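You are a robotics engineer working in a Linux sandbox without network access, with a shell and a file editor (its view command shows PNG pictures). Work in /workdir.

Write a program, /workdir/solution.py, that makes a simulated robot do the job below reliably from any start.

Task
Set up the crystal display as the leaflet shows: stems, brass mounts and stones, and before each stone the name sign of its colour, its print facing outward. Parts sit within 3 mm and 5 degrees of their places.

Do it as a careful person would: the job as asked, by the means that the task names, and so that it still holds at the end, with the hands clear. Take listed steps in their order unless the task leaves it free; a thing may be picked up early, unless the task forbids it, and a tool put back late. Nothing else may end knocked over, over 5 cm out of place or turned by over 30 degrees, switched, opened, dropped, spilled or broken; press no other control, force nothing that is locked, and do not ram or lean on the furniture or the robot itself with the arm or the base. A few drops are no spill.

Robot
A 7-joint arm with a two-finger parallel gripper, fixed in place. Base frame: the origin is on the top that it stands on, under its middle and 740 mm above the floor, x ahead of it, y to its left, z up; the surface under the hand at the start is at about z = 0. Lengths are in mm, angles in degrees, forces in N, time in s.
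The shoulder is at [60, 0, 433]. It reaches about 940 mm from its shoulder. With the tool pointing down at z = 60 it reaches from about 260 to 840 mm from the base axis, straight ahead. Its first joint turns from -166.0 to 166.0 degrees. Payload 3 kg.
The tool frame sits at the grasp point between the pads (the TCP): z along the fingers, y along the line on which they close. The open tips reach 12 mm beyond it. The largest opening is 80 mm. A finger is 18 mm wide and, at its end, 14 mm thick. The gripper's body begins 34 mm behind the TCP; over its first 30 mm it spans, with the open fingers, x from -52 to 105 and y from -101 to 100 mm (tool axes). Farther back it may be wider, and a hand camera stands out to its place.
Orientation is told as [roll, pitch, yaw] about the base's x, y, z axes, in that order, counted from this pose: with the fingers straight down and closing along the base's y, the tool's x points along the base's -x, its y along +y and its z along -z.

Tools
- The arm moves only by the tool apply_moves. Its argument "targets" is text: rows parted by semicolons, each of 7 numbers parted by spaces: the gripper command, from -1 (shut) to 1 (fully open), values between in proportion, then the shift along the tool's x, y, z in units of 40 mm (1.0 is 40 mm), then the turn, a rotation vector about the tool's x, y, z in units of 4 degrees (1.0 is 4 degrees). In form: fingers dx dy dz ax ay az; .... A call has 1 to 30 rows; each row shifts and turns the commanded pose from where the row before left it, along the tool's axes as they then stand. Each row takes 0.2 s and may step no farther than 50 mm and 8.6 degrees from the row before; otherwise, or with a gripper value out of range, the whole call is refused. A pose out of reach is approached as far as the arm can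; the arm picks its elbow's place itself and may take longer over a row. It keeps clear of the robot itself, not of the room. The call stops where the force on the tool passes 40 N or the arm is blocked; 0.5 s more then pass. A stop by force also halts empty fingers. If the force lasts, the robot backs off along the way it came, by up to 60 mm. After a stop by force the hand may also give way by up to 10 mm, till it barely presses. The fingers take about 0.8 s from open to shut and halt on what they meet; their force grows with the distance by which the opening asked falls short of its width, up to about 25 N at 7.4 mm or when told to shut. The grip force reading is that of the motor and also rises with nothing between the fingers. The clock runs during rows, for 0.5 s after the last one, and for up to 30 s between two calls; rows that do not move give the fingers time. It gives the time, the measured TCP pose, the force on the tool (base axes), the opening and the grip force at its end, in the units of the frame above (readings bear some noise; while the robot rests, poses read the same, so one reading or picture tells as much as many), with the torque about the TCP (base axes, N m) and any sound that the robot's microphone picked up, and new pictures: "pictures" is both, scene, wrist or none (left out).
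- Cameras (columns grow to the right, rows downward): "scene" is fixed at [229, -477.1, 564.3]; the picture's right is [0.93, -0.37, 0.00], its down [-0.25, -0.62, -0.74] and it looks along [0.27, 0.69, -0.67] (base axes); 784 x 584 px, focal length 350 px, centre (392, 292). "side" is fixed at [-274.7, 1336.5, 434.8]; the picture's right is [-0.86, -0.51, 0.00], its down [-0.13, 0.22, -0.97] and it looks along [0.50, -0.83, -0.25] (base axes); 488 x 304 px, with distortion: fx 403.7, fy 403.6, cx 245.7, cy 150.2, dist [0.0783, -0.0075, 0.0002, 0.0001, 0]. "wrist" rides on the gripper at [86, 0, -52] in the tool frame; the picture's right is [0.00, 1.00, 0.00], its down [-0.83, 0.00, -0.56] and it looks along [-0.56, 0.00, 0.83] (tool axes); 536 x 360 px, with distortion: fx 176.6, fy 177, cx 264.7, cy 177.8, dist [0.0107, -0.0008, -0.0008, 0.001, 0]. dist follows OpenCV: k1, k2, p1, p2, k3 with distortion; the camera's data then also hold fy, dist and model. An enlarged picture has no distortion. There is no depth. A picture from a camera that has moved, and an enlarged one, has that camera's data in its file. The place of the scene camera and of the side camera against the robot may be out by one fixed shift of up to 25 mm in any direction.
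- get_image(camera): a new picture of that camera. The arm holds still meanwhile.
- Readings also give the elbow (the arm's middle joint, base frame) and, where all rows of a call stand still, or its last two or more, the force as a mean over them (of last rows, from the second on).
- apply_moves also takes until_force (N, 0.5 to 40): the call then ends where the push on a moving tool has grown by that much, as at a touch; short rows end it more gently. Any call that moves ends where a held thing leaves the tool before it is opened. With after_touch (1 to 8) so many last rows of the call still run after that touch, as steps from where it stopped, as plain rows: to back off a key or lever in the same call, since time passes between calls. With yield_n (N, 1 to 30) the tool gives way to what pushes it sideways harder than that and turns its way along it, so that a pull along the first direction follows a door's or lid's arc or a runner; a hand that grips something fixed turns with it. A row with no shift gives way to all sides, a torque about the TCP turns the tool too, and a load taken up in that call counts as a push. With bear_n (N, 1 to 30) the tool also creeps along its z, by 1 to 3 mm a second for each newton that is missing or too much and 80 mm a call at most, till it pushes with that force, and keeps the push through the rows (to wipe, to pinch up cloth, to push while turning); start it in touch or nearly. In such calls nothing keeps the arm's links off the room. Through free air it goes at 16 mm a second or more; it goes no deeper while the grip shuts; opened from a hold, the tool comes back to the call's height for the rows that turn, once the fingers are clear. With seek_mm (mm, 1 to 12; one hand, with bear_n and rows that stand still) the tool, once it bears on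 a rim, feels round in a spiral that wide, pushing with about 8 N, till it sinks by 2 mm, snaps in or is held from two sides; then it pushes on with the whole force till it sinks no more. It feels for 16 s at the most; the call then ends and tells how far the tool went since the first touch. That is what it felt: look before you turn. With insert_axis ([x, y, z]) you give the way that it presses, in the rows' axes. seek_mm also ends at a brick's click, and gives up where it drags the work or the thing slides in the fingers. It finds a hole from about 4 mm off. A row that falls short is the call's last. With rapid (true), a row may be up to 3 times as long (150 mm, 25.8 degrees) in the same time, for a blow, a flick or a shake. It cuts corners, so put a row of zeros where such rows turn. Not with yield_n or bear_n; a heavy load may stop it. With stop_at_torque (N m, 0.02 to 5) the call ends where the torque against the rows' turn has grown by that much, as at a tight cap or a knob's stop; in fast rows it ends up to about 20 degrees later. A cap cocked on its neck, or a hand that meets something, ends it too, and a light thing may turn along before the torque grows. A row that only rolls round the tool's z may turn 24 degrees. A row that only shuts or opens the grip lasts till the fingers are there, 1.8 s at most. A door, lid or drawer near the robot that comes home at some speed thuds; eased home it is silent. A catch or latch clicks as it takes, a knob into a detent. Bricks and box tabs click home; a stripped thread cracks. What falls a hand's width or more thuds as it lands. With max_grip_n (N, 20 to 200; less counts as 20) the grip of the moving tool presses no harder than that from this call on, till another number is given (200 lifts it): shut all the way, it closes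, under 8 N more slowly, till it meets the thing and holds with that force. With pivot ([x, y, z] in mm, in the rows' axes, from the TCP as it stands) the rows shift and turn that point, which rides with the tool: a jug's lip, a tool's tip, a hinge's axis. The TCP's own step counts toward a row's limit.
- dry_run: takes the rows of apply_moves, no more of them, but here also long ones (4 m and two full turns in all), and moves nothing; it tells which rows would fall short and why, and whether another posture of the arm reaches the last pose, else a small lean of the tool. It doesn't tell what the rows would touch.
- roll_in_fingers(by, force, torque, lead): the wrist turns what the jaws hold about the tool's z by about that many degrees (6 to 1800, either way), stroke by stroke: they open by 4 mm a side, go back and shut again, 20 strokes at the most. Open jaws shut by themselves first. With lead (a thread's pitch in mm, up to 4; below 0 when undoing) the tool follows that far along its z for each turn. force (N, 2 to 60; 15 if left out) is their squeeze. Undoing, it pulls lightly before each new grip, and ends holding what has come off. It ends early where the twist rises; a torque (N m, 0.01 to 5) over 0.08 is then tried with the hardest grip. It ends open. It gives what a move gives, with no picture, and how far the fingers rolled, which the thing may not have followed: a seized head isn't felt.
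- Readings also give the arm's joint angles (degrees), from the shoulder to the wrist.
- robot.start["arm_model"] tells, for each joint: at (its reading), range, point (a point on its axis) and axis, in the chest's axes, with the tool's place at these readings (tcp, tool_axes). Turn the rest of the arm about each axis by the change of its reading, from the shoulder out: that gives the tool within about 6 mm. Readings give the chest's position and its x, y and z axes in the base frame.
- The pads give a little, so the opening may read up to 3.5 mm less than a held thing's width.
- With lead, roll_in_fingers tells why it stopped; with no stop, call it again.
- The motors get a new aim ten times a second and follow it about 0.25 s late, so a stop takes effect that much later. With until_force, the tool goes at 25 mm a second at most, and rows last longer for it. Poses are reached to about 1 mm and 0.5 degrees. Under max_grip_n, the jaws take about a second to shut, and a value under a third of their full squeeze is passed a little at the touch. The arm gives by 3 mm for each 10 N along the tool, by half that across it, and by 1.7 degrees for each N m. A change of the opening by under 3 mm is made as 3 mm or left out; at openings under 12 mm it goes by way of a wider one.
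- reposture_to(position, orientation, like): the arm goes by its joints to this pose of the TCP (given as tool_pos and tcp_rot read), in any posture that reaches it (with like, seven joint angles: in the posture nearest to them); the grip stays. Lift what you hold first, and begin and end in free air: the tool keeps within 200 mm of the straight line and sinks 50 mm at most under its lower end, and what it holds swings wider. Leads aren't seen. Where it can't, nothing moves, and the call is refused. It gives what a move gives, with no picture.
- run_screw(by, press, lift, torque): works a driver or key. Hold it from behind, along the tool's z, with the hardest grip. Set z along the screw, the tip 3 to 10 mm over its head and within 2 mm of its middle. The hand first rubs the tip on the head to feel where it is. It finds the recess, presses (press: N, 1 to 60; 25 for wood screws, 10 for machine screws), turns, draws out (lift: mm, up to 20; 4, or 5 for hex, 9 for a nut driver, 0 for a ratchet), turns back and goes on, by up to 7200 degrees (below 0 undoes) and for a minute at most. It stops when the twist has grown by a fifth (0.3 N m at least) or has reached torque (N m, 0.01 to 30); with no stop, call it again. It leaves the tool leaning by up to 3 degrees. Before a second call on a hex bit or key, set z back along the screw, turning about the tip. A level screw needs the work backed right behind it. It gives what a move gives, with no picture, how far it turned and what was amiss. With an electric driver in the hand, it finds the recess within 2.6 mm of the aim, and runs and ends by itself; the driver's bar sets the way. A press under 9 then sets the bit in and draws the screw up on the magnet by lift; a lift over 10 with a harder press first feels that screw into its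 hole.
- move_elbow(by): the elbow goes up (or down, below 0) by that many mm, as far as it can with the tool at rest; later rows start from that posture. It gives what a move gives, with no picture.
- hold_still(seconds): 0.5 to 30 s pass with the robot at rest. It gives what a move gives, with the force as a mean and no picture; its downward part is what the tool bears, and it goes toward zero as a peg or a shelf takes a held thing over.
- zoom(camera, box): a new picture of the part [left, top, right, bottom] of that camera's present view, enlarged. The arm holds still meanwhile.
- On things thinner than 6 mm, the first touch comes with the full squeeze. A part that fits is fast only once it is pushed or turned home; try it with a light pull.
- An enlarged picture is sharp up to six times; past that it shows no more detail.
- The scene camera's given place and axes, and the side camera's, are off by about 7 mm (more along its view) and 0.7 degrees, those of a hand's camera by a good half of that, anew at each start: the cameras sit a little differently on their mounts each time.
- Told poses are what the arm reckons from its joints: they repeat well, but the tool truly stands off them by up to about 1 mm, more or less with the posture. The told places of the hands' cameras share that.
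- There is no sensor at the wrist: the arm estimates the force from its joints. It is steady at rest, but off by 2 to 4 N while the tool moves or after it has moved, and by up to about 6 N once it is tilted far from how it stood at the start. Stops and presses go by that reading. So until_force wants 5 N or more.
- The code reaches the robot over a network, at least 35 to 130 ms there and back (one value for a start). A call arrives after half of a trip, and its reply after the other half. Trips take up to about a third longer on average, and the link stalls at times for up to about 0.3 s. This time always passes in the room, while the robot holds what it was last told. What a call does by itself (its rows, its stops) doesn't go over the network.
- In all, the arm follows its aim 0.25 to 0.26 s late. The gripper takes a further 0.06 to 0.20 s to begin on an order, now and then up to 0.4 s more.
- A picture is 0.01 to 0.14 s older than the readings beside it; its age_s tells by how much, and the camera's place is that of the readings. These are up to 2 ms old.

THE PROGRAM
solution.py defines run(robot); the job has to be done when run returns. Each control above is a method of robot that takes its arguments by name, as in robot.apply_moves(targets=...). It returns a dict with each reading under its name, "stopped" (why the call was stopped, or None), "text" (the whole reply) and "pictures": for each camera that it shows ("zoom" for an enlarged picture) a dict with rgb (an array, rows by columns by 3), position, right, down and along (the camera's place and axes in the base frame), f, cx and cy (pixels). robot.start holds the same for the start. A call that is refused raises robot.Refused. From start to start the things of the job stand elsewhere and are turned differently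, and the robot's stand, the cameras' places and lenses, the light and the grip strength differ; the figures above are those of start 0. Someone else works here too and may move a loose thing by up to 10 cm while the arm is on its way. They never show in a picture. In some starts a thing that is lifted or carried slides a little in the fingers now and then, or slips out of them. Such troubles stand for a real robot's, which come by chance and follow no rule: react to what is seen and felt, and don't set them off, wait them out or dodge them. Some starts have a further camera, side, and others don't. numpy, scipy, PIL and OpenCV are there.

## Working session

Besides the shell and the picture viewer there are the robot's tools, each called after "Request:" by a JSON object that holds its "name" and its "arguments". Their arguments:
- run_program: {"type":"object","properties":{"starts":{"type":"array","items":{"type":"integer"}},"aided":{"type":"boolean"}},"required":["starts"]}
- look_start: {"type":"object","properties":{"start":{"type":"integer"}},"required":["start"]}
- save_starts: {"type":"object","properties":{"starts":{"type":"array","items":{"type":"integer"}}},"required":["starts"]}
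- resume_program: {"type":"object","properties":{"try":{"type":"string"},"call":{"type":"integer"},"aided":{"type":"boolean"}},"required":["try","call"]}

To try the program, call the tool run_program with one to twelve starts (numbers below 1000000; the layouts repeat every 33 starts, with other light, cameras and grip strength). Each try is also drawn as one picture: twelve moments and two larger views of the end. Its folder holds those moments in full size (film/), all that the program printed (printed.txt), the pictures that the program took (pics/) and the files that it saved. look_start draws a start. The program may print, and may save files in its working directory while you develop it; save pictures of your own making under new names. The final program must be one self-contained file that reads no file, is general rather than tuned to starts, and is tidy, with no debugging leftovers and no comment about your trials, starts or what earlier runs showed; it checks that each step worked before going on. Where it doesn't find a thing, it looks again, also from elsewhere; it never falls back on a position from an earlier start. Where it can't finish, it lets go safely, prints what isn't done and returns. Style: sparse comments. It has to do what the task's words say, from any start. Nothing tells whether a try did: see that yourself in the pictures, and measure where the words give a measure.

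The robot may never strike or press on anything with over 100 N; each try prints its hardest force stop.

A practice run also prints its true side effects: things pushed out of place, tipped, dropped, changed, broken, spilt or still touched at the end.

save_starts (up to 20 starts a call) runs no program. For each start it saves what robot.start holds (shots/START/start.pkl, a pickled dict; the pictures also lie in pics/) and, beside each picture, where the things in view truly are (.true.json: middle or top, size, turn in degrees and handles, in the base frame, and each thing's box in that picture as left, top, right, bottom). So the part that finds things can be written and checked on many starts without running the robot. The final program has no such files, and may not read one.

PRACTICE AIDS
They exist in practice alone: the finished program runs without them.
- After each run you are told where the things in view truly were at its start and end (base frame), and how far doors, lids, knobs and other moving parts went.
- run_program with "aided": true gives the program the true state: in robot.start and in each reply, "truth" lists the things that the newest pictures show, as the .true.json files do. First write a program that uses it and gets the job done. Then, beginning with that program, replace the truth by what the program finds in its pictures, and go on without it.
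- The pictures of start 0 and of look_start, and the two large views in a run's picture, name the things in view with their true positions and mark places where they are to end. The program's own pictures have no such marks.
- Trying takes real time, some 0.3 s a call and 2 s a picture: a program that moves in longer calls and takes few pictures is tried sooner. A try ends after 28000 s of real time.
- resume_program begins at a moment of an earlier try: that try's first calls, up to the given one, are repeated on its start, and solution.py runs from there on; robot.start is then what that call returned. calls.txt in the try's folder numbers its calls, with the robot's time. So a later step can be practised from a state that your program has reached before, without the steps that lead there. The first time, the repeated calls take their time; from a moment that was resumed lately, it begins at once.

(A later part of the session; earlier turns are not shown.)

```bash
cd /workdir; cat src/70_job.py
```

```text
# ---------------------------------------------------------------- looking over the table

class Trouble(Exception):
    """A step did not work as planned."""


class Mishap(Trouble):
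    what = ''

    def __init__(self, part):
        super().__init__('the %s %s' % (part, self.what))
        self.part = part


class Missing(Mishap):
    what = 'is not where it was'


class Askew(Mishap):
    what = 'sits askew'


FOUND = 0.45
SURVEY = np.array([0, -34, 0, 142, 0, 82, 0.0])
LOOSE = [(MOUNT, None)] + [(kind, colour) for colour, kind in STONES.items()]


class Surveyor:
    """Moves the wrist camera about and keeps the scene up to date."""

    def __init__(self, robot):
        self.arm = Arm(robot)
        self.scene, self.views = None, []
        self.part = self.grip = self.held = self.taken = None
        self.last_seen = {}

    def balls(self):
        balls = hand_balls(self.arm.opening)
        return np.r_[balls, balls_of(self.part.shape, self.held)] if self.part else balls

    def gripping(self):
        return -min(3.8, self.grip.width / 2) < self.arm.opening - self.grip.width < 2.5

    def check_grip(self):
        part = self.part
        if part:
            part.T = self.arm.T @ self.held
            if self.arm.opening < min(3.0, self.grip.width / 2):
                self.part = None
                raise Missing(part)

    def follow(self, way):
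        for a, b in zip(way, way[1:]):
            for q in np.linspace(a, b, int(np.ceil((abs(b - a) / [45, 35, 45, 35, 50, 50, 120]).max())) + 1)[1:]:
                there = self.arm.hop(q)
                self.check_grip()
                if not there or np.linalg.norm(link_frames([q, self.arm.q])[0][:, 3:5].T @ [1, -1], axis=0).max() > 45:
                    return False
        return True

    def travel(self, q):
        arm = self.arm
        for _ in range(4):
            blocks = for_hand(self.scene.blocks(self.part)) + self.scene.room
            way = Router(self.balls(), blocks, [self.scene.low]).route(arm.q, q)
            if way and self.follow(way):
                return
            if arm.stopped:
                raise Trouble('stopped on the way: %s' % arm.stopped)
            if not way:
                arm.slide(shifted(arm.T, 30 * Z), until_force=15)
        if arm.miss(tool_pose(q)) > 6:
            raise Trouble('found no way')

    def see(self, pts, distance=260.0, wish=along(-Z, 70), stay=0.0, wide=False):
        """A picture of some points; the arm stays if it sees them from within stay mm."""
        eye = self.arm.T @ CAMERA
        c = apply(inv(eye), pts)
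        near = [b.moved(self.arm.T).grown(4) for b in hand_blocks(self.arm.opening)] + STAND
        inner = (pts + 3 * pts.mean(0)) / 4
        if not ((abs(c[:, :2]) < c[:, 2:] * [1.4, 0.95]).all() and np.linalg.norm(c, axis=1).mean() < stay
                and not any(b.hides(eye[:3, 3], pts).any() for b in near)
                and not any(b.grown(6).hides(eye[:3, 3], inner).any() for b in self.scene.blocks())):
            q = plan_view(self.scene, pts, distance, self.arm.q, self.balls(), wish)
            if q is None:
                raise Trouble('found no place to look from')
            self.travel(q)
        return self.arm.look(None if wide else pts)

    def sweep(self, near=None, known=(), reach=540.0):
        """Wide pictures of what the known views don't show of the mat, those near a point first."""
        scene = self.scene
        pts = mat_grid(scene.table, 10, 35.0, 25).reshape(-1, 3)
        pts = pts[np.min([b.distance(pts) for b in scene.blocks()], 0) > 25]
        pts = pts[(apply(inv(scene.leaflet.T), pts)[:, 0] < 0) | (abs(apply(inv(scene.leaflet.T), pts)[:, 1]) > 230)]
        pts = pts[PLATE.distance(pts + 75 * Z) > 0]
        apart = np.linalg.norm(pts[:, None] - pts, axis=-1)

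        def hidden(view):
            return ~view.sees(pts, scene.blocks()) | (np.linalg.norm(pts - view.eye, axis=1) > reach)

        todo = np.all([np.ones(len(pts), bool)] + [hidden(v) for v in known], 0)
        while todo.any():
            crowd = (apart < 110) @ todo.astype(int)
            merit = crowd if near is None else 4 * np.minimum(crowd, 15) - np.linalg.norm(pts - near, axis=1)
            k = np.where(todo, merit, -np.inf).argmax()
            if near is None and crowd[k] < 8:
                return
            patch = pts[todo & (apart[k] < 110)]
            todo &= apart[k] > 60
            try:
                view = self.see(patch, 340, wide=True)
            except Trouble:
                continue
            todo &= hidden(view)
            yield view

    def survey(self):
        arm = self.arm
        heading = np.degrees(np.arctan2(*(arm.T[:3, 3] - SHOULDER)[1::-1]))
        arm.hop(np.r_[heading, SURVEY[1:]])
        for heading in np.linspace(-90, 90, 7)[::1 if heading < 0 else -1]:
            if arm.hop(np.r_[heading, SURVEY[1:]]):
                self.views.append(arm.look())
        self.scene = Scene(self.views)

    def calibrate(self):
        base = self.scene.base
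        views = [self.see(base.points, far, along(base.T[:3, :3] @ way))
                 for far, way in ((260, (1, 0, -1.2)), (300, (0, 1, -3)), (240, (-1, 0, -2)), (300, (0, -1, -1.2)))]
        for spread in ((12, 12, 8, 3), (2, 2, 2, 1)):
            fits = [fit(BASE, base.T, [v], FREE[[0, 1, 2, 5]], spread, STAND) for v in views]
            good = [k for k, f in enumerate(fits) if f.score > 0.45]
            if len(good) < 3:
                raise Trouble('the base is not where it seemed')
            self.arm.error, base.T = calibrate([views[k] for k in good], [fits[k].T for k in good],
                                               self.arm.error, STAND)
            for view in self.views + views:
                view.mount(self.arm.error)
        self.views += list(self.sweep(known=self.views + views, reach=800.0))
        self.scene = Scene(self.views + views)
        self.scene.base.T = base.T

    def refit(self, thing, views, spread, blocks=None):
        blocks = self.scene.blocks(thing) if blocks is None else blocks
        return fit(thing.shape, thing.T, views, level_ways(thing.shape, thing.T), spread, blocks)

    def find_again(self, thing):
        """Looks for a rack or the base that is not where it seemed."""
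        scene, views = self.scene, []
        for view in self.sweep(thing.middle):
            views.append(view)
            found = find_block(thing.shape, views, scene.table, scene.mat, scene.blocks(thing, *scene.parts))
            if found.score > 0.62 and found.seen > 0.6:
                flip = thing.shape is not BASE and found.T[:3, 0] @ thing.T[:3, 0] < 0
                thing.T = found.T @ upright(0, 0, 0, 180 * flip)
                return
        raise Trouble('a rack or the base was not found')

    def see_rack(self, rack, height, wish):
        for again in (False, True):
            if again:
                self.find_again(rack)
            view = self.see(np.r_[rack.points, rack.points + (height - rack.shape.height) * Z], 300, wish())
            found = self.refit(rack, [view], (10, 10, 4))
            if found.score > 0.5:
                rack.T = found.T
                return view
        raise Trouble('a rack was not found')

    def count_stems(self):
        rack = self.scene.stem_rack

        def wish():
            return along(rack.T[:3, 0] * np.sign(rack.T[:3, 0] @ (rack.middle - SHOULDER)) - 1.2 * Z, 25)

        view = self.see_rack(rack, 135, wish)
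        merits = np.zeros((len(STEM_SEATS), len(STEM_LENGTHS)))
        for (i, seat), (length, kind) in itertools.product(enumerate(STEM_SEATS), STEMS.items()):
            found = fit(kind.shape, rack.T @ seat, [view], FREE[[0, 1, 3, 4]], (1, 1, 1, 1), rack.blocks)
            merits[i, np.equal(STEM_LENGTHS, length)] = (found.score - 0.4) * (length - 15)
        for i, k in zip(*optimize.linear_sum_assignment(-merits)):
            kind = STEMS[STEM_LENGTHS[k]]
            self.scene.parts.append(Thing(kind.shape, STEM_SEATS[i], kind, holder=rack))
        self.scene.low = under(68)

    def count_signs(self):
        rack = self.scene.sign_rack
        if rack.T[:3, 0] @ self.scene.table[:3, 0] < 0:
            rack.T = rack.T @ upright(0, 0, 0, 180)
        signs = [Thing(SIGN.shape, seat, SIGN, holder=rack) for seat in SIGN_SEATS]
        self.scene.parts += signs
        view = self.see_rack(rack, 45, lambda: facing(-rack.T[:3, 0]))
        misses = []
        for sign in signs:
            miss = self.print_misses(sign, view)
            for _ in range(2):
                if miss is None:
                    miss = self.print_misses(sign, self.see(sign.points, 250, facing(-sign.T[:3, 0])))
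                if miss is None:
                    sign.local = sign.local @ upright(0, 0, 0, 180)
            misses.append(np.full(len(HUES), 60.0) if miss is None else miss)
        for i, k in zip(*optimize.linear_sum_assignment(misses)):
            signs[i].colour = list(HUES)[k]

    def print_misses(self, sign, view):
        """How far the hue of a sign's front is from each colour, or None if no print shows."""
        y, z = np.meshgrid(np.linspace(-20, 20, 41), np.linspace(14, 28, 15))
        pts = apply(sign.T, np.c_[np.full(y.size, -2), y.ravel(), z.ravel()])
        pts = pts[view.sees(pts, self.scene.blocks(sign))]
        if len(pts) < 150 or unit(sign.middle - view.eye) @ sign.T[:3, 0] < 0.22:
            return None
        rgb = view.colours(pts)
        hue, chroma = hue_and_chroma(rgb, self.scene.mat)
        misses = np.median(hue_misses(hue[chroma >= np.median(chroma)]), 0)
        lettering = np.percentile(abs(np.diff(np.log(rgb.sum(1) + 20))), 85)
        return misses if lettering > 0.03 or misses[:-1].min() < 20 else None

    def read_leaflet(self):
        leaflet = self.scene.leaflet
        lower = frame(0, SHEET_HEIGHT / 2, -SHEET_WIDTH / 2, SHEET_WIDTH / 2, 0)
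        for far, aside in ((330, 0), (300, 0.4), (300, -0.4), (420, 0)):
            view = self.see(apply(leaflet.T @ SHEET, lower), far, along(leaflet.T[:3, :3] @ [1, aside, -0.9], 25))
            leaflet.T = self.refit(leaflet, [view], (12, 12, 2)).T
            design = read_design(view, leaflet.T)
            if design:
                return design
        raise Trouble('the leaflet could not be read')

    def missing(self):
        """The loose parts whose place is not known, as kind and colour."""
        parts = self.scene.parts
        wanted = [(kind, colour) for colour, kind in STONES.items() if not any(p.kind is kind for p in parts)]
        return wanted + [(MOUNT, None)] * (sum(p.kind is MOUNT for p in parts) < len(PLACES))

    def forget(self, part):
        for thing in [p for p in self.scene.parts if p.rests_on(part)]:
            self.last_seen[thing.kind.name, thing.colour] = thing.middle
            self.scene.parts.remove(thing)

    def notice(self, view, wanted, lying=False):
        """Adds the wanted parts that a view shows unaccounted for; tells whether there were any."""
        scene, news = self.scene, False
        for blob in scene.blobs(view)[:6]:
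            score, thing = scene.explain(blob, [view], wanted, lying)
            if score > 0.42 and all(np.linalg.norm(p.middle - thing.middle) > 15 for p in scene.parts):
                twins = [p for p in scene.parts if p.kind is thing.kind and p.colour and p.colour == thing.colour]
                if not any(p.holder or p is self.part for p in twins):
                    scene.parts = [p for p in scene.parts if p not in twins] + [thing]
                    news = True
        return news

    def review(self, view):
        """Compares the loose parts nearby with a wide view; tells whether any have come or gone."""
        scene, news = self.scene, False
        for part in [p for p in scene.parts if not p.holder and np.linalg.norm(p.middle - view.eye) < 330]:
            pts = (part.points[::3] + part.middle) / 2
            if view.sees(pts, [b.grown(3) for b in scene.blocks(part)]).all():
                if (stands_out(view.colours(pts), scene.mat_in(view)) > 0.5).mean() < 0.25:
                    self.forget(part)
                    news = True
        return self.notice(view, LOOSE) or news

    def gather(self, views, wanted, lying=False):
        """Takes a closer look at whatever stands on the mat unaccounted for."""
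        scene, spots = self.scene, []
        for blob in sorted((b for v in views for b in scene.blobs(v)), key=lambda b: b.grain):
            spot = blob.view.on_level(blob.uv, 22)[0]
            if all(np.linalg.norm(spot - s) > 35 for _, s in spots):
                score, thing = scene.explain(blob, views, wanted() if lying else LOOSE, lying)
                if score > 0.12:
                    spots.append((score, thing.middle))
        for _, spot in sorted(spots, key=lambda s: (s[0] < 0.28, np.arctan2(s[1][1], s[1][0]))):
            if wanted() and all(np.linalg.norm(p.middle - spot) > 25 for p in scene.parts):
                view = self.see(spot + corners(box((-45, -45, -25), (45, 45, 40))), 330, stay=600)
                self.notice(view, wanted() if lying else LOOSE, lying)

    def search(self, kind, colour):
        """Looks for a part, from where it was last seen outward; tells whether it turned up."""
        def count():
            return sum(p.kind is kind and p.colour == colour for p in self.scene.parts)

        before = count()
        for view in self.sweep(self.last_seen.get((kind.name, colour), self.scene.base.middle) * [1, 1, 0]):
            self.gather([view], lambda: [(kind, colour)] * (count() == before), True)
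            if count() > before:
                return True
        return False

    def take_stock(self):
        self.survey()
        self.calibrate()
        self.count_stems()
        design = self.read_leaflet()
        self.count_signs()
        self.gather(self.views, self.missing)
        for view in self.sweep(self.scene.base.middle, self.views) if self.missing() else ():
            self.gather([view], self.missing)
            if not self.missing():
                break
        return design
```

```bash
cd /workdir; cat src/80_build.py src/90_run.py
```

```text
# ---------------------------------------------------------------- carrying parts

def next_try(tried, spread):
    """The likeliest offset of a seat, given those at which the part did not go in."""
    spots = np.stack(np.meshgrid(*[np.linspace(-3, 3, 25)] * 2), -1).reshape(-1, 2)
    belief = np.exp(-0.5 * ((spots / spread) ** 2).sum(1))
    for spot in tried:
        belief *= 1 - 0.97 * np.exp(-(np.linalg.norm(spots - spot, axis=1) / 0.8) ** 6)
    return spots[belief.argmax()]


class Handler(Surveyor):
    """Takes parts up and sets them down."""

    def source(self, part):
        depth = part.holder.shape.height - part.local[2, 3] if part.holder else 5
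        return Site(self.scene, part, part.T, depth + 6, 7.0, avoid=part.failed)

    def target(self, part, holder, seat):
        T = holder.T @ seat if holder else seat
        depth = holder.shape.height - seat[2, 3] if holder else 0.0
        return Site(self.scene, part, T, depth + HOVER, 4.0, T[:3, 3] + depth * Z)

    def plan(self, part, holder, seat):
        return plan_transfer(self.source(part), self.target(part, holder, seat), self.arm.q)

    def locate(self, part, spread):
        view = self.arm.look(np.r_[part.points + spread, part.points - spread], 1.3)
        if part.holder:
            self.check_seat(part.root, view)
        found = self.refit(part, [view], (spread, spread, spread))
        if found.score < FOUND:
            raise Missing(part)
        part.T = found.T

    def grasp(self, part, plan):
        arm, visit, planned = self.arm, plan.take, part.T
        arm.open_to(plan.grip.width + 14)
        self.travel(visit.q_empty)
        if self.review(arm.look()):
            raise Trouble('things have been moved')
        for T, spread in ((visit.empty[0], 6), (visit.at, 3)):
            self.locate(part, spread)
            goal = part.T @ inv(planned) @ T
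            if len(part.kind.turns) == len(ANY) and lean_of(planned) < 30:
                goal = shifted(T, part.middle - apply(planned, part.shape.middle))
            if not arm.slide(goal, until_force=10) and arm.miss(goal) > 2.5:
                part.failed.append(T[:3, :3])
                arm.slide(visit.empty[0])
                raise Trouble('the hand met something at the %s' % part)
        arm.settle(goal, 0.6, 2)
        arm.open_to(0)
        self.grip, held = plan.grip, inv(arm.T) @ part.T
        if not self.gripping():
            part.failed.append(visit.at[:3, :3])
            self.let_go(visit)
            raise Trouble('the fingers missed the %s' % part)
        return self.squared(held, plan.held)

    @staticmethod
    def squared(held, planned):
        """The pads centre a part between them and turn it to their faces."""
        spin = rotvec(held[:3, :3] @ planned[:3, :3].T)
        if abs(spin).max() > 8:
            spin = np.zeros(3)
        return pose([held[0, 3], planned[1, 3], held[2, 3]], turn(Y, spin[1]) @ planned[:3, :3])

    def let_go(self, visit):
        arm = self.arm
        self.part = None
        arm.open_to(max(arm.opening, self.grip.width) + 8)
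        offset = arm.T[:3, 3] - visit.at[:3, 3]
        for T in visit.empty:
            arm.slide(pose(T[:3, 3] + offset, arm.T[:3, :3]))

    def take(self, part, plan):
        arm, visit = self.arm, plan.take
        self.held = self.taken = self.grasp(part, plan)
        offset = arm.T[:3, 3] - visit.at[:3, 3]
        for T in visit.loaded:
            arm.slide(pose(T[:3, 3] + offset, arm.T[:3, :3]), step=10, until_force=25)
            if not self.gripping():
                part.failed.append(visit.at[:3, :3])
                raise Trouble('the %s stayed behind' % part)
        part.holder, part.seat, part.failed = None, None, []
        self.part = part

    def check_hold(self, view):
        """Measures how the part lies in the fingers; tells whether it has slid."""
        shape, tool = self.part.shape, self.arm.T

        def refined(T):
            return fit(shape, T, [view], ways_in(tool, T, range(6)), (2, 1, 2, 1, 2, 2), (),
                       (0.5, 0.4, 0.6, 0.4, 0.7, 1))

        best = kept = refined(tool @ self.taken)
        for sag in (0, 10, 20, 30)[:1 if kept.score > 0.6 else 4]:
            T = shifted(tool @ self.taken, -sag * Z)
            found = refined(fit(shape, T, [view], ways_in(tool, T, [0, 2, 4]), (6, 7, 22)).T)
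            if found.score > max(best.score, kept.score + 0.12):
                best = found
        self.held, self.part.T = inv(tool) @ best.T, best.T
        if best is not kept:
            self.taken = self.held
        return best is not kept

    def check_seat(self, holder, view):
        """Measures where the holder stands, which may lean in its own seat."""
        root = holder.root
        found = fit(root.shape, root.T, [view], FREE[[0, 1, 2, 5]], (3, 3, 2, 1), self.scene.blocks(root))
        if found.score < FOUND and found.seen > 0.12:
            self.find_again(root)
            raise Trouble('the base or a rack has been moved')
        root.T = found.T
        if holder is not root:
            found = self.measure(holder, [view])
            if found.score < FOUND - 0.1 and found.seen > 0.3:
                raise Missing(holder)
            holder.T = found.T

    def measure(self, part, views):
        """The fit of a seated part: upright in its place, or else leaning with what it stands on."""
        blocks = self.scene.blocks(part, *[p for p in self.scene.parts if p.holder is part and p is self.part])
        best = fit(part.shape, part.home, views, FREE[:3], (2, 2, 1), blocks, (0.6, 0.6, 0.2))
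        if best.score < 0.62:
            foot = pose(part.home[:3, 3] * [1, 1, 0] + 20 * Z)
            T = fit(part.shape, part.home, views, ways_in(foot, part.home, [3, 4]), (5, 5), blocks).T
            found = fit(part.shape, T, views, FREE, (2, 2, 2, 4, 4, 4), blocks, (1, 1, 1, 2, 2, 2))
            if found.score > best.score + 0.12:
                best = found
        return best

    def line_up(self, holder, seat):
        """Brings the part to just over its seat."""
        arm, part = self.arm, self.part
        for _ in range(4):
            site = self.target(part, holder, seat)
            visit = site.visit(self.grip, self.held, arm.q)
            if not visit:
                raise Trouble('the %s sits too awkwardly in the fingers' % part)
            self.travel(visit.q_loaded)
            for last in (False, True):
                view = arm.look(np.r_[apply(arm.T @ self.held, part.shape.points), site.seat + ring(35, 0, 8),
                                      [site.seat * [1, 1, 0] + BASE_TOP * Z]])
                if self.check_hold(view):
                    break
                if holder:
                    self.check_seat(holder, view)
                if last:
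                    return visit
                goal = shifted(site.T @ upright(0, 0, 0, visit.turn) @ inv(self.held),
                               site.rise * Z + self.target(part, holder, seat).seat - site.seat)
                arm.slide(goal, step=10, until_force=8)
                self.check_grip()
        raise Trouble('the %s keeps sliding in the fingers' % part)

    def feel_in(self, mouth, tries):
        """Dabs the part down around where its seat should be, till it goes in."""
        arm, tried = self.arm, []
        across = unit(np.cross(Z, mouth[:3, 1]))
        axes = np.stack([across, np.cross(Z, across)])
        for _ in range(tries):
            aim = shifted(mouth, next_try(tried, (1.1, 0.7)) @ axes + 2 * Z)
            arm.slide(aim, step=6, until_force=8)
            arm.settle(aim)
            tried.append(axes @ (arm.T - mouth)[:3, 3])
            arm.slide(shifted(arm.T, (mouth[2, 3] - 3.5 - arm.T[2, 3]) * Z), step=0.8, until_force=6)
            self.check_grip()
            if mouth[2, 3] - arm.T[2, 3] > 1.6:
                return True
            arm.slide(shifted(arm.T, 2.5 * Z), step=2.5)
        return False

    def put(self, holder, seat):
        arm, part = self.arm, self.part
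        for tries in (6, 12, 20):
            visit = self.line_up(holder, seat)
            site = self.target(part, holder, seat)
            spin = upright(0, 0, 0, visit.turn) @ inv(self.held)
            home = (holder.home @ seat if holder else seat) @ spin
            mouth = shifted(home, site.seat - apply(home @ self.held, (0, 0, 0)))
            if not holder or self.feel_in(mouth, tries):
                break
            arm.slide(shifted(mouth, HOVER * Z))
        else:
            raise Trouble('the %s does not go in' % part)
        for force in (7, 15):
            floor = home[2, 3] + (2 if self.grip.drop else -3)
            arm.slide(shifted(arm.T, (floor - arm.T[2, 3]) * Z), step=1.5, until_force=force)
            off = (home - arm.T)[:3, 3]
            if holder and np.hypot(*off[:2]) > 1.5:
                arm.slide(shifted(arm.T, off * [1, 1, 0] * (1 - 0.8 / np.hypot(*off[:2])) + 0.5 * Z), step=1.5)
            if -off[2] < 2 + self.grip.drop:
                break
        arm.slide(shifted(arm.T, 0.5 * Z))
        part.holder, part.seat, part.local = holder, seat if holder else None, seat
        self.let_go(visit)
        if not holder:
            self.locate(part, 8)
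        elif not self.sits(part, arm.look(part.points, 1.6)):
            self.examine(part)

    def sits(self, part, view):
        found = self.measure(part, [view])
        off = (found.T - part.home)[:3, 3] + (found.T - part.home)[:3, :3] @ part.shape.middle
        if found.score > FOUND:
            part.T = found.T
        return found.score > FOUND and np.linalg.norm(off) < 2.3 and lean_of(found.T) < 3.5

    def examine(self, part):
        """Looks at a seated part from the front and raises if it is not as it should be."""
        for aside in (0.8, -0.8):
            root = part.root
            pts = np.r_[part.points, part.middle * [1, 1, 0] + ring(50, BASE_TOP, 8)]
            view = self.see(pts, 230, along(root.T[:3, :3] @ [1, aside, -1.2], 30))
            self.check_seat(root, view)
            if self.sits(part, view):
                return
        if self.measure(part, [view]).score < FOUND:
            raise Missing(part)
        raise Askew(part)

    def drag(self, handle, shift):
        """Pulls the base or the sign rack along by a sign that stands in it."""
        arm, holder = self.arm, handle.holder
        plan = self.plan_drag(handle, shift)
        if not plan:
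            raise Trouble('found no way to move the base or a rack')
        self.grasp(handle, plan)
        start = arm.T
        arm.slide(shifted(start, shift), step=4, until_force=35)
        arm.settle(shifted(start, shift), 0.5, 2)
        holder.T = shifted(holder.T, (arm.T - start)[:3, 3] * [1, 1, 0])
        self.let_go(plan.leave)
        self.see_rack(holder, 45, lambda: along(-Z, 50))

    def plan_drag(self, handle, shift):
        source = self.source(handle)
        with self.scene.supposing({handle.holder: shifted(handle.holder.T, shift)}):
            return plan_transfer(source, self.source(handle), self.arm.q)


# ---------------------------------------------------------------- the job

class Place:
    """A seat of the display, with the part that belongs into it."""

    def __init__(self, kind, colour, seat, below=None):
        self.kind, self.colour, self.seat, self.below = kind, colour, seat, below
        self.part = None


def places_of(design):
    """Signs, stems, mounts and stones; within each step the order leaves the hand most room."""
    signs = [Place(SIGN, colour, pose((SLOT_X, y, BASE_TOP - SIGN.depth))) for (colour, _), y in zip(design, PLACES)]
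    stems = [Place(STEMS[n], None, pose((HOLE_X, y, BASE_TOP - STEMS[n].depth))) for (_, n), y in zip(design, PLACES)]
    mounts = [Place(MOUNT, None, pose((0, 0, p.kind.shape.height - MOUNT.depth)), p) for p in stems]
    stones = [Place(STONES[c], c, pose((0, 0, MOUNT.shape.height - STONES[c].depth)), p)
              for (c, _), p in zip(design, mounts)]
    rising = np.argsort([n for _, n in design], kind='stable')
    return ([signs[k] for k in (2, 0, 4, 1, 3)] + [stems[k] for k in rising[::-1]]
            + [mounts[k] for k in rising] + [stones[k] for k in rising])


class Builder(Handler):
    """Builds the display, clearing the way and mending mishaps as it goes."""

    places = ()

    def holder(self, place):
        return place.below.part if place.below else self.scene.base

    def spare(self, kind, colour):
        used = [p.part for p in self.places]
        return [p for p in self.scene.parts if p.kind is kind and p.colour == colour and p not in used]

    def clearings(self, part):
        """Two roomy spots on the mat within easy reach."""
        scene = self.scene
        pts = mat_grid(scene.table, 0, 25.0, 70).reshape(-1, 3)
        blocks = scene.blocks(part) + [b.grown(25) for b in scene.base.blocks]
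        room = np.min([b.distance(pts + z * Z) for b in blocks for z in (15, 85)], 0)
        merit = (np.minimum(room, 130) - 0.5 * np.maximum(abs(np.linalg.norm(pts - SHOULDER * X, axis=1) - 470), 90)
                 - 0.04 * np.linalg.norm(pts - part.middle, axis=1))
        spots = []
        for k in np.argsort(-merit)[:300]:
            if len(spots) < 2 and room[k] > 45 and all(np.linalg.norm(pts[k] - s) > 120 for s in spots):
                spots.append(pts[k])
        return spots

    def parking(self, part):
        """Holders and seats where a part can be set down in between, the roomiest first."""
        scene = self.scene
        rack, seats = {'sign': (scene.sign_rack, SIGN_SEATS), 'stem': (scene.stem_rack, STEM_SEATS)}.get(
            part.kind.name, (None, None))
        if rack:
            taken = [p.local[:3, 3] for p in scene.parts if p.holder is rack]
            seats = [s for s in seats if all(np.linalg.norm(s[:3, 3] - t) > 15 for t in taken)]
            seats.sort(key=lambda s: abs(np.linalg.norm((rack.T @ s)[:2, 3]) - 480))
            return [(rack, s @ upright(0, 0, 0, t)) for s in seats for t in (0, 180)[:1 + (rack is scene.sign_rack)]]
        poses = [(np.eye(4), (0, 25))] + [(R, every(45)) for R in rests(part.kind)
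                                         if 30 < lean_of(R) < lean_of(part.T) - 30]
        spots = self.clearings(part)
        return [(None, upright(*s, yaw) @ R) for R, yaws in poses for s in spots for yaw in yaws]

    def park(self, part, onward=None):
        """Sets a part down elsewhere; if it ends upright, then where the onward test holds."""
        for holder, seat in self.parking(part):
            plan = self.plan(part, holder, seat)
            with self.scene.supposing({part: (holder, seat)}):
                good = plan and (not onward or lean_of(seat) > 30 or onward())
            if good:
                self.take(part, plan)
                self.put(holder, seat)
                return True
        return False

    def dig_out(self, part, onward=None):
        """Parks a part, or else the nearest loose thing that may be in the way."""
        near = [p for p in self.scene.parts if p is not part and not p.holder
                and np.linalg.norm(p.middle - part.middle) < 140]
        near.sort(key=lambda p: np.linalg.norm(p.middle - part.middle))
        return self.park(part, onward) or any(self.park(p) for p in near)

    def make_room(self):
        """Moves those loose parts beforehand that signs and stems would shut in."""
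        scene = self.scene
        for part in [p for p in scene.parts if not p.holder and scene.base.blocks[0].distance(p.middle) < 110]:
            for _ in range(3):
                with scene.supposing(self.furnished()):
                    spots = self.parking(part)[:2]
                    free = any(plan and plan.cost < 7.5 for plan in (self.plan(part, *s) for s in spots))
                if free or part not in scene.parts or not self.attempt(self.dig_out, part):
                    break

    def furnished(self):
        """Signs and stems as they will stand in the base."""
        moves = {}
        for place in self.places:
            spare = [p for p in self.spare(place.kind, place.colour) if p not in moves]
            if spare and not place.below and not place.part:
                moves[spare[0]] = self.scene.base, place.seat
        return moves

    def shift_for(self, holder, works):
        """A sign to pull at and a small shift of its holder after which the test holds."""
        scene = self.scene
        handles = sorted((p for p in scene.parts if p.holder is holder and p.kind is SIGN),
                         key=lambda p: np.linalg.norm(p.local[:2, 3]))
        others = [b for t in scene.things + scene.parts if t.root is not holder for b in t.blocks] + STAND[1:2]
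        rim = balls_of(holder.shape, holder.T)
        away = unit((holder.middle - SHOULDER) * [1, 1, 0])
        for length, heading in itertools.product((30, 44), (0, 30, -30, 60, -60, 90, -90, 120, -120, 150, -150, 180)):
            shift = length * turn(Z, heading) @ away
            if hand_gaps([pose(shift * part) for part in (0.5, 1)], rim, others).min() > 5:
                with scene.supposing({holder: shifted(holder.T, shift)}):
                    good = works()
                handle = good and next((h for h in handles if self.plan_drag(h, shift)), None)
                if handle:
                    return handle, shift
        return None, None

    def reach_sign(self, part, place):
        """Makes way for a sign that can't go straight into its slot."""
        scene = self.scene

        def direct():
            return self.plan(part, scene.base, place.seat)

        if self.park(part, direct):
            return True
        for holder in (scene.sign_rack, scene.base):
            if not holder.origin:
                handle, shift = self.shift_for(holder, direct)
                if handle:
                    holder.origin = [holder.T]
                    self.drag(handle, shift)
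                    return True
        return self.dig_out(part, direct)

    def restore_base(self):
        base = self.scene.base
        for _ in range(3):
            shift = (base.origin[0] - base.T)[:3, 3] * [1, 1, 0]
            handles = sorted((p for p in self.scene.parts if p.holder is base and p.kind is SIGN),
                             key=lambda p: abs(p.local[1, 3]))
            handle = next((h for h in handles if np.linalg.norm(shift) > 1 and self.plan_drag(h, shift)), None)
            if handle:
                self.drag(handle, shift + 0.5 * unit(shift))

    def fill(self, place):
        """One move toward filling a place; tells whether any could be made."""
        holder = self.holder(place)
        if self.part:
            part = self.part
            if part.kind is not place.kind or part.colour != place.colour or part.trials > 2:
                return self.set_down()
        else:
            parts = self.spare(place.kind, place.colour)
            if not parts:
                return self.search(place.kind, place.colour)
            parts.sort(key=lambda p: (p.holder is not holder, p.root is self.scene.base, lean_of(p.T) > 30,
                                      np.linalg.norm(p.middle - holder.middle)))
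            part, plan = next(((p, plan) for p in parts for plan in [self.plan(p, holder, place.seat)] if plan),
                              (parts[0], None))
            if not plan and part.kind is SIGN:
                return self.reach_sign(part, place)
            if not plan:
                return any(self.dig_out(p, lambda: self.plan(p, holder, place.seat)) for p in parts)
            self.take(part, plan)
        part.trials += 1
        self.put(holder, place.seat)
        place.part = part
        return True

    def set_down(self):
        """Frees the hand: parks the part or, failing that, lowers it onto the mat as it hangs."""
        part = self.part
        part.T, part.trials = self.arm.T @ self.held, 0
        hanging = pose(R=DOWN) @ self.held
        height = max(-apply(hanging, part.shape.points)[:, 2].min(), 14)
        anyhow = [(None, upright(*s[:2], height, yaw) @ hanging) for s in self.clearings(part) for yaw in every(60)]
        for holder, seat in self.parking(part) + anyhow:
            if self.target(part, holder, seat).visit(self.grip, self.held, self.arm.q):
                self.put(holder, seat)
                return True
        return False

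    def attempt(self, action, *args):
        """Runs a step; after a mishap it corrects the scene and tells that another try is worth it."""
        try:
            return action(*args)
        except Trouble as trouble:
            print('Trouble:', trouble)
            if isinstance(trouble, Mishap):
                part = trouble.part
                for place in self.places:
                    if place.part and place.part.rests_on(part):
                        place.part = None
                if isinstance(trouble, Missing):
                    self.forget(part)
            return True

    def complete(self, place, tries):
        for _ in range(tries):
            if place.part or not self.holder(place) or not self.attempt(self.fill, place):
                return

    def build(self):
        self.places = places_of(self.take_stock())
        signs = self.places[:len(PLACES)]
        self.make_room()
        signs.sort(key=self.urgency)
        for again in range(3):
            for place in signs:
                self.complete(place, 8)
            if self.scene.base.origin and not again:
                self.attempt(self.restore_base)
            for place in self.places[len(PLACES):]:
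                self.complete(place, 8)
            self.attempt(self.inspect)
            if all(place.part for place in self.places):
                return

    def urgency(self, place):
        """Signs go first if they are shut in or are best gripped by their ends; the middle one leads."""
        plans = [self.plan(p, self.scene.base, place.seat) for p in self.spare(SIGN, place.colour)]
        if not any(plans):
            return 1
        return 2 * (plans[0].grip.width < 20 and place.seat[1, 3] != 0)

    def inspect(self):
        """Checks every sign and the top of every column."""
        tops = [p.part for p in self.places if p.part and not any(q.below is p and q.part for q in self.places)]
        base = self.scene.base
        for y in (-90, 0, 90):
            near = [p for p in tops if abs((inv(base.T) @ p.T)[1, 3] - y) < 50]
            if near:
                view = self.see(np.concatenate([p.points for p in near] + [apply(base.T, ring(70, 0, 8, 0, y))]), 260,
                                along(base.T[:3, :3] @ [1, 0, -1.2], 30))
                self.check_seat(base, view)
                for part in near:
                    if not self.sits(part, view):
                        self.attempt(self.examine, part)

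    def finish(self):
        if self.part:
            self.attempt(self.set_down)
        self.arm.slide(shifted(self.arm.T, max(0, 320 - self.arm.T[2, 3]) * Z), until_force=10)
        for place in self.places:
            if not place.part:
                print('Not done:', Thing(place.kind.shape, place.seat, place.kind, place.colour))


def run(robot):
    builder = Builder(robot)
    try:
        builder.build()
    except Trouble as trouble:
        print('Not done:', trouble)
    builder.finish()
```

```bash
cd /workdir; cat dev/log.py dev/truthlog.py dev/log2.py dev/lib.py dev/show.py dev/rep.sh dev/ed.py mk.sh; ls runs | tail -40; du -sh runs; df -h /workdir | tail -1
```

```text
import pickle,time,traceback,sys
np.set_printoptions(suppress=True,precision=2,linewidth=160)
_look=Arm.look;SHOTS=[];FITS=[];T0=time.time()
def look(self,around=None,border=1.15):
    v=_look(self,around,border);v.n=len(SHOTS);d=v.__dict__.copy();del d['smooth'];d['rgb']=cv2.imencode('.png',v.rgb)[1] if v.n<0 else v.rgb;SHOTS.append(('',d));return v
Arm.look=look
SHAPES={id(BASE):'BASE',id(STEM_RACK):'STEM_RACK',id(SIGN_RACK):'SIGN_RACK',id(LEAFLET):'LEAFLET',id(SIGN.shape):'SIGN.shape',id(MOUNT.shape):'MOUNT.shape'}
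SHAPES.update({id(k.shape):'STEMS[%d].shape'%n for n,k in STEMS.items()});SHAPES.update({id(k.shape):'STONES["%s"].shape'%n for n,k in STONES.items()})
_fit=fit
def fit(shape,T,views,ways,spread,blocks=(),trust=None):
    f=_fit(shape,T,views,ways,spread,blocks,trust);who=sys._getframe(1).f_code.co_name
    if who in('refit','refined'): who=sys._getframe(2).f_code.co_name
    if who[0]!='<' and who not in('explain','count_stems','find_block'):
        v=views[-1];name=SHAPES.get(id(shape),'?')
        FITS.append((v.n,who,name,T,f.T,np.array(ways),spread,trust,list(map(tuple,blocks)),v.T))
        A=v.tool[:3,:3].T if 'hold' in who else np.eye(3)
        print('   fit#%d %s %s score %.2f seen %.2f d'%(v.n,who,name[:14],f.score,f.seen),A@(apply(f.T,shape.middle)-apply(T,shape.middle)),A@rotvec(f.T[:3,:3]@T[:3,:3].T))
    return f
_slide=Arm.slide
def slide(self,goal,step=20.0,rest=0,**o):
    a=self.T;r=_slide(self,goal,step,rest,**o)
    print('   slide',goal[:3,3]-a[:3,3],o or '','miss',self.T[:3,3]-goal[:3,3],'F',self.force.round(1),'w %.1f'%self.opening,self.stopped or '',self.reply.get('sound') or '')
    return r
Arm.slide=slide
_hop=Arm.hop
def hop(self,q):
    if not hasattr(self.robot,'_rp'):
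        rp=self.robot._rp=self.robot.reposture_to
        def wrapped(**k):
            try: return rp(**k)
            except Exception as e: print('   REFUSED',e,self.q.round(),np.round(k['like']),np.round(k['position']),np.round(k['orientation']));raise
        self.robot.reposture_to=wrapped
    r=_hop(self,q)
    if not r or abs(self.q-q).max()>10: print('   hop',r,(self.q-q).round(),self.stopped)
    return r
Arm.hop=hop
def dump(S):
    sc=S.scene
    pickle.dump((SHOTS,S.arm.error,dict(table=sc.table,mat=sc.mat,things=[t.T for t in sc.things],parts=[(p.kind.name,p.shape.height,p.colour,p.T) for p in sc.parts]),FITS),open('shots.pkl','wb'))
    print('END real %.0f clock %.0f'%(time.time()-T0,S.arm.reply['clock']));print('\n'*3000)
_ex=Scene.explain
def explain(self,blob,views,*a):
    s,t=_ex(self,blob,views,*a)
    if len(views)==1 and t: print('   blob#%d'%blob.view.n,blob.colour,'%.2f'%s,t,t.T[:3,3].round(1),round(yaw_of(t.T)),'tilt %d'%angle(t.T[:3,2],Z))
    return s,t
Scene.explain=explain
_pm=Surveyor.print_misses
def pm(self,sign,view):
    r=_pm(self,sign,view);print('   print#%d'%view.n,None if r is None else r.round());return r
Surveyor.print_misses=pm

KNOWN={}
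def watch(robot):
    def note(r):
        for t in r.get('truth') or []:
            c=np.array(t['centre']);L=KNOWN.setdefault(t['name'],[])
            if not L or min(np.linalg.norm(c-p) for p in L)>3:
                if L: print('      truth',t['name'],c,'yaw',t['yaw'],'tilt',t['tilt'])
                L.append(c)
    note(robot.start)
    for name in ('zoom','get_image','apply_moves','reposture_to'):
        def mk(f,name):
            def g(**k):
                r=f(**k);note(r)
                if 'heard' in r['text'] or 'sound' in r['text'] or 'microph' in r['text']: print('      SOUND',{k:v for k,v in r.items() if 'sound' in k or 'hear' in k})
                return r
            return g
        setattr(robot,name,mk(getattr(robot,name),name))

def _wrap(cls,name,before=None,after=None):
    f=getattr(cls,name)
    def g(self,*a,**k):
        if before: before(self,*a)
        r=f(self,*a,**k)
        if after: after(self,r,*a)
        return r
    setattr(cls,name,g)
clock=lambda s:'t=%.0f'%s.arm.reply['clock']
_wrap(Handler,'grasp',lambda s,p,plan:print('TAKE',p,p.T[:3,3].round(),'cost %.1f'%plan.cost,tuple(plan.grip),'tilt %d'%angle(plan.take.at[:3,2],-Z),clock(s)))
_wrap(Handler,'put',lambda s,h,seat:print('PUT',s.part,((h.T@seat) if h else seat)[:3,3].round(1),'on',(h if h.kind else 'block') if h else 'mat',clock(s)))
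_wrap(Handler,'feel_in',None,lambda s,r,mouth,n:print('FEEL',s.part,r,(s.arm.T-mouth)[:3,3],'toolx',mouth[:2,0].round(1),'pecks',PECKS[0]))
_wrap(Handler,'check_hold',None,lambda s,r,v:r and print('SLID',s.part,s.held[:3,3]))
_wrap(Handler,'sits',None,lambda s,r,p,v:print('SITS' if r else 'NOTSITS',p,(p.T-p.home)[:3,3]+(p.T-p.home)[:3,:3]@p.shape.middle,'lean %.1f'%lean_of(p.T)))
_wrap(Handler,'drag',lambda s,h,d:print('DRAG',h,d,h.holder.T[:3,3],yaw_of(h.holder.T)),lambda s,r,h,d:print('DRAGGED',h.holder.T[:3,3],yaw_of(h.holder.T)))
_wrap(Surveyor,'review',None,lambda s,r,v:r and print('REVIEW news #%d'%v.n))
_wrap(Surveyor,'forget',lambda s,p:print('FORGET',p,p.T[:3,3].round(),clock(s)))
_wrap(Surveyor,'take_stock',None,lambda s,r:print('STOCK',r,'base',s.scene.base.T[:3,3],yaw_of(s.scene.base.T),[(str(p),p.T[:2,3].round().tolist()) for p in s.scene.parts if not p.holder],clock(s)))
PECKS=[0];_nt=next_try
def next_try(tried,spread):
    PECKS[0]=len(tried)+1;return _nt(tried,spread)
def run(robot):
    watch(robot);B=Builder(robot)
    try:
        try: B.build()
        except Trouble as t: print('Not done:',t)
        B.finish();print('BASE',B.scene.base.T[:3,3],yaw_of(B.scene.base.T))
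    except Exception: print(traceback.format_exc())
    dump(B)
import sys,glob,time,json; sys.path.insert(0,'/workdir/dev')
from sheet import *
for _f in sorted(glob.glob('/workdir/src/*.py')): exec(compile(open(_f).read(),_f,'exec'))
np.set_printoptions(suppress=True,precision=2,linewidth=160)
def load(run):
    return [View(p,p['tool'],p['width']) for p in pickle.load(open(f'/workdir/runs/{run}/shots.pkl','rb'))]
def bright(v,k=1):
    im=cv2.resize(v.rgb[...,::-1],None,fx=k,fy=k,interpolation=cv2.INTER_CUBIC)
    return (255*(im/255.)**.6).astype('u1')
def draw(im,v,shape,T,k=1,col=(0,255,0),blocks=()):
    e=Edges(shape,T,v,blocks)
    for u in e.uv: cv2.circle(im,tuple(np.round(((u+.5)*k-.5)*16).astype(int)),8*(k>1)+4,col,-1,cv2.LINE_AA,4)
def load2(run):
    d=pickle.load(open(f'/workdir/runs/{run}/shots.pkl','rb'));out=[]
    for tag,dd in d[0]:
        v=View.__new__(View);v.__dict__.update(dd);v.smooth=cv2.GaussianBlur(v.rgb.astype(np.float32),(0,0),.7);v.tag=tag;out.append(v)
    return (out,)+tuple(d[1:])
def truth(st):
    tr={}
    for f in glob.glob(f'/workdir/shots/{st%33}/pics/*.true.json'):
        for t in json.load(open(f))['things']: tr[tuple(t['centre'])]=t
    return list(tr.values())
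def tile(ims,cols,size=(536,360),out='/tmp/a.png'):
    ims=[cv2.resize(i,size,interpolation=cv2.INTER_AREA) for i in ims];ims+=[ims[0]*0]*(-len(ims)%cols)
    cv2.imwrite(out,np.vstack([np.hstack(ims[k:k+cols]) for k in range(0,len(ims),cols)]))
DESIGN=[('purple',60),('pink',90),('green',120),('blue',90),('yellow',60)]
def world(st):
    sc=pickle.load(open('/workdir/dev/worlds.pkl','rb'))[st];S=Scene.__new__(Scene);S.table=sc['table'];S.mat=sc['mat']
    S.things=[Thing(s,T) for s,T in zip((LEAFLET,BASE,STEM_RACK,SIGN_RACK),sc['things'])];S.leaflet,S.base,S.stem_rack,S.sign_rack=S.things;S.parts=[]
    S.room=[under(0),box((MAT_HALF[0]+12,-2000,0),(2000,2000,2000)).moved(S.table)];S.low=under(66)
    for k,h,c,T in sc['parts']:
        kind={'sign':SIGN,'mount':MOUNT,'stem':STEMS.get(int(h)),'stone':STONES.get(c)}[k];hold={'sign':S.sign_rack,'stem':S.stem_rack}.get(k)
        t=Thing(kind.shape,T,kind,c,hold);t.T=T;S.parts.append(t)
    return S
def topview(S,extra=(),k=0.55,c=(330,-20),size=(640,420)):
    im=np.full((size[1],size[0],3),40,'u1');P=lambda p:np.int32(np.c_[size[0]/2-(p[:,1]-c[1])*k,size[1]/2-(p[:,0]-c[0])*k])
    cv2.polylines(im,[P(apply(S.table,frame(-378,378,-578,578,0)))],True,(90,130,170))
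    for b in S.blocks():
        pts=apply(b.T,ring(b.half[0],0,16)) if b.round else corners(b)
        cv2.polylines(im,[cv2.convexHull(P(pts))],True,(200,200,200) if any(b is s for s in STAND) else (80,200,255))
    for T,balls,col in extra:
        for q,r in zip(P(apply(T,balls[:,:3])),balls[:,3]): cv2.circle(im,tuple(map(int,q)),int(r*k),col)
    return im
from lib import *
# show.py run n [n..] : pictures with the fits made on them
V,err,sc,F=load2(sys.argv[1]);ims=[];k=1
for n in map(int,sys.argv[2:]):
    v=V[n];im=bright(v,k)
    last={}
    for f in F:
        if f[0]==n: last.setdefault((f[1],f[2]),f)
    for f in last.values():
        v.T=f[9];v.eye=v.T[:3,3]
        if f[2]!='?': draw(im,v,eval(f[2]),f[4],k,(0,255,0),[Block(*b) for b in f[8]])
    cv2.putText(im,str(n),(5,20),0,.7,(255,255,255));ims.append(im)
tile(ims,min(3,len(ims)) if len(ims)!=4 else 2,(536,360) if len(ims)>4 else (804,540))
#!/bin/sh
# rep.sh RUN : short report
for d in /workdir/runs/$1_start*; do echo "== ${d##*/}"; grep -E '^(FEEL|NOTSITS|Trouble|Not done|SLID|FORGET|REVIEW|END|Trace|DRAG|PUT .* on mat)|Error|REFUSED|SOUND' $d/printed.txt | cut -c1-${2:-120} | awk '/^FEEL/{printf "%s%s ", $NF, ($0~/False/)?"x":""; next} {if($0!=last)print; last=$0}' | head -${3:-14}; done
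def sub(p,*pairs):
    p='/workdir/'+p;s=open(p).read()
    for a,b in zip(pairs[::2],pairs[1::2]):
        assert s.count(a)==1,(s.count(a),a)
        s=s.replace(a,b)
    open(p,'w').write(s)
def between(p,a,b,new):
    p='/workdir/'+p;s=open(p).read();i=s.index(a);j=s.index(b,i) if b else len(s)
    open(p,'w').write(s[:i]+new+s[j:])
#!/bin/sh
cd /workdir; cat src/*.py dev/log.py dev/truthlog.py dev/log2.py $1 > solution.py; python -m pyflakes solution.py 2>/dev/null | grep -v -E 'redefinition|multiple imports'; python -c "import ast;ast.parse(open('solution.py').read())"
011_start9
012_start10
012_start11
012_start12
012_start13
012_start15
012_start16
012_start17
012_start18
012_start19
013_start1
013_start19
014_start0
015_start0
015_start1
015_start19
015_start2
016_start10
016_start11
016_start12
016_start2
016_start3
016_start7
017_start11
017_start3
018_start11
018_start2
018_start3
019_start0
019_start1
019_start10
019_start13
019_start14
019_start16
019_start18
019_start4
019_start5
019_start7
019_start8
019_start9
3.4G	runs
/dev/vda        252G  5.4G   76G   7% /
```

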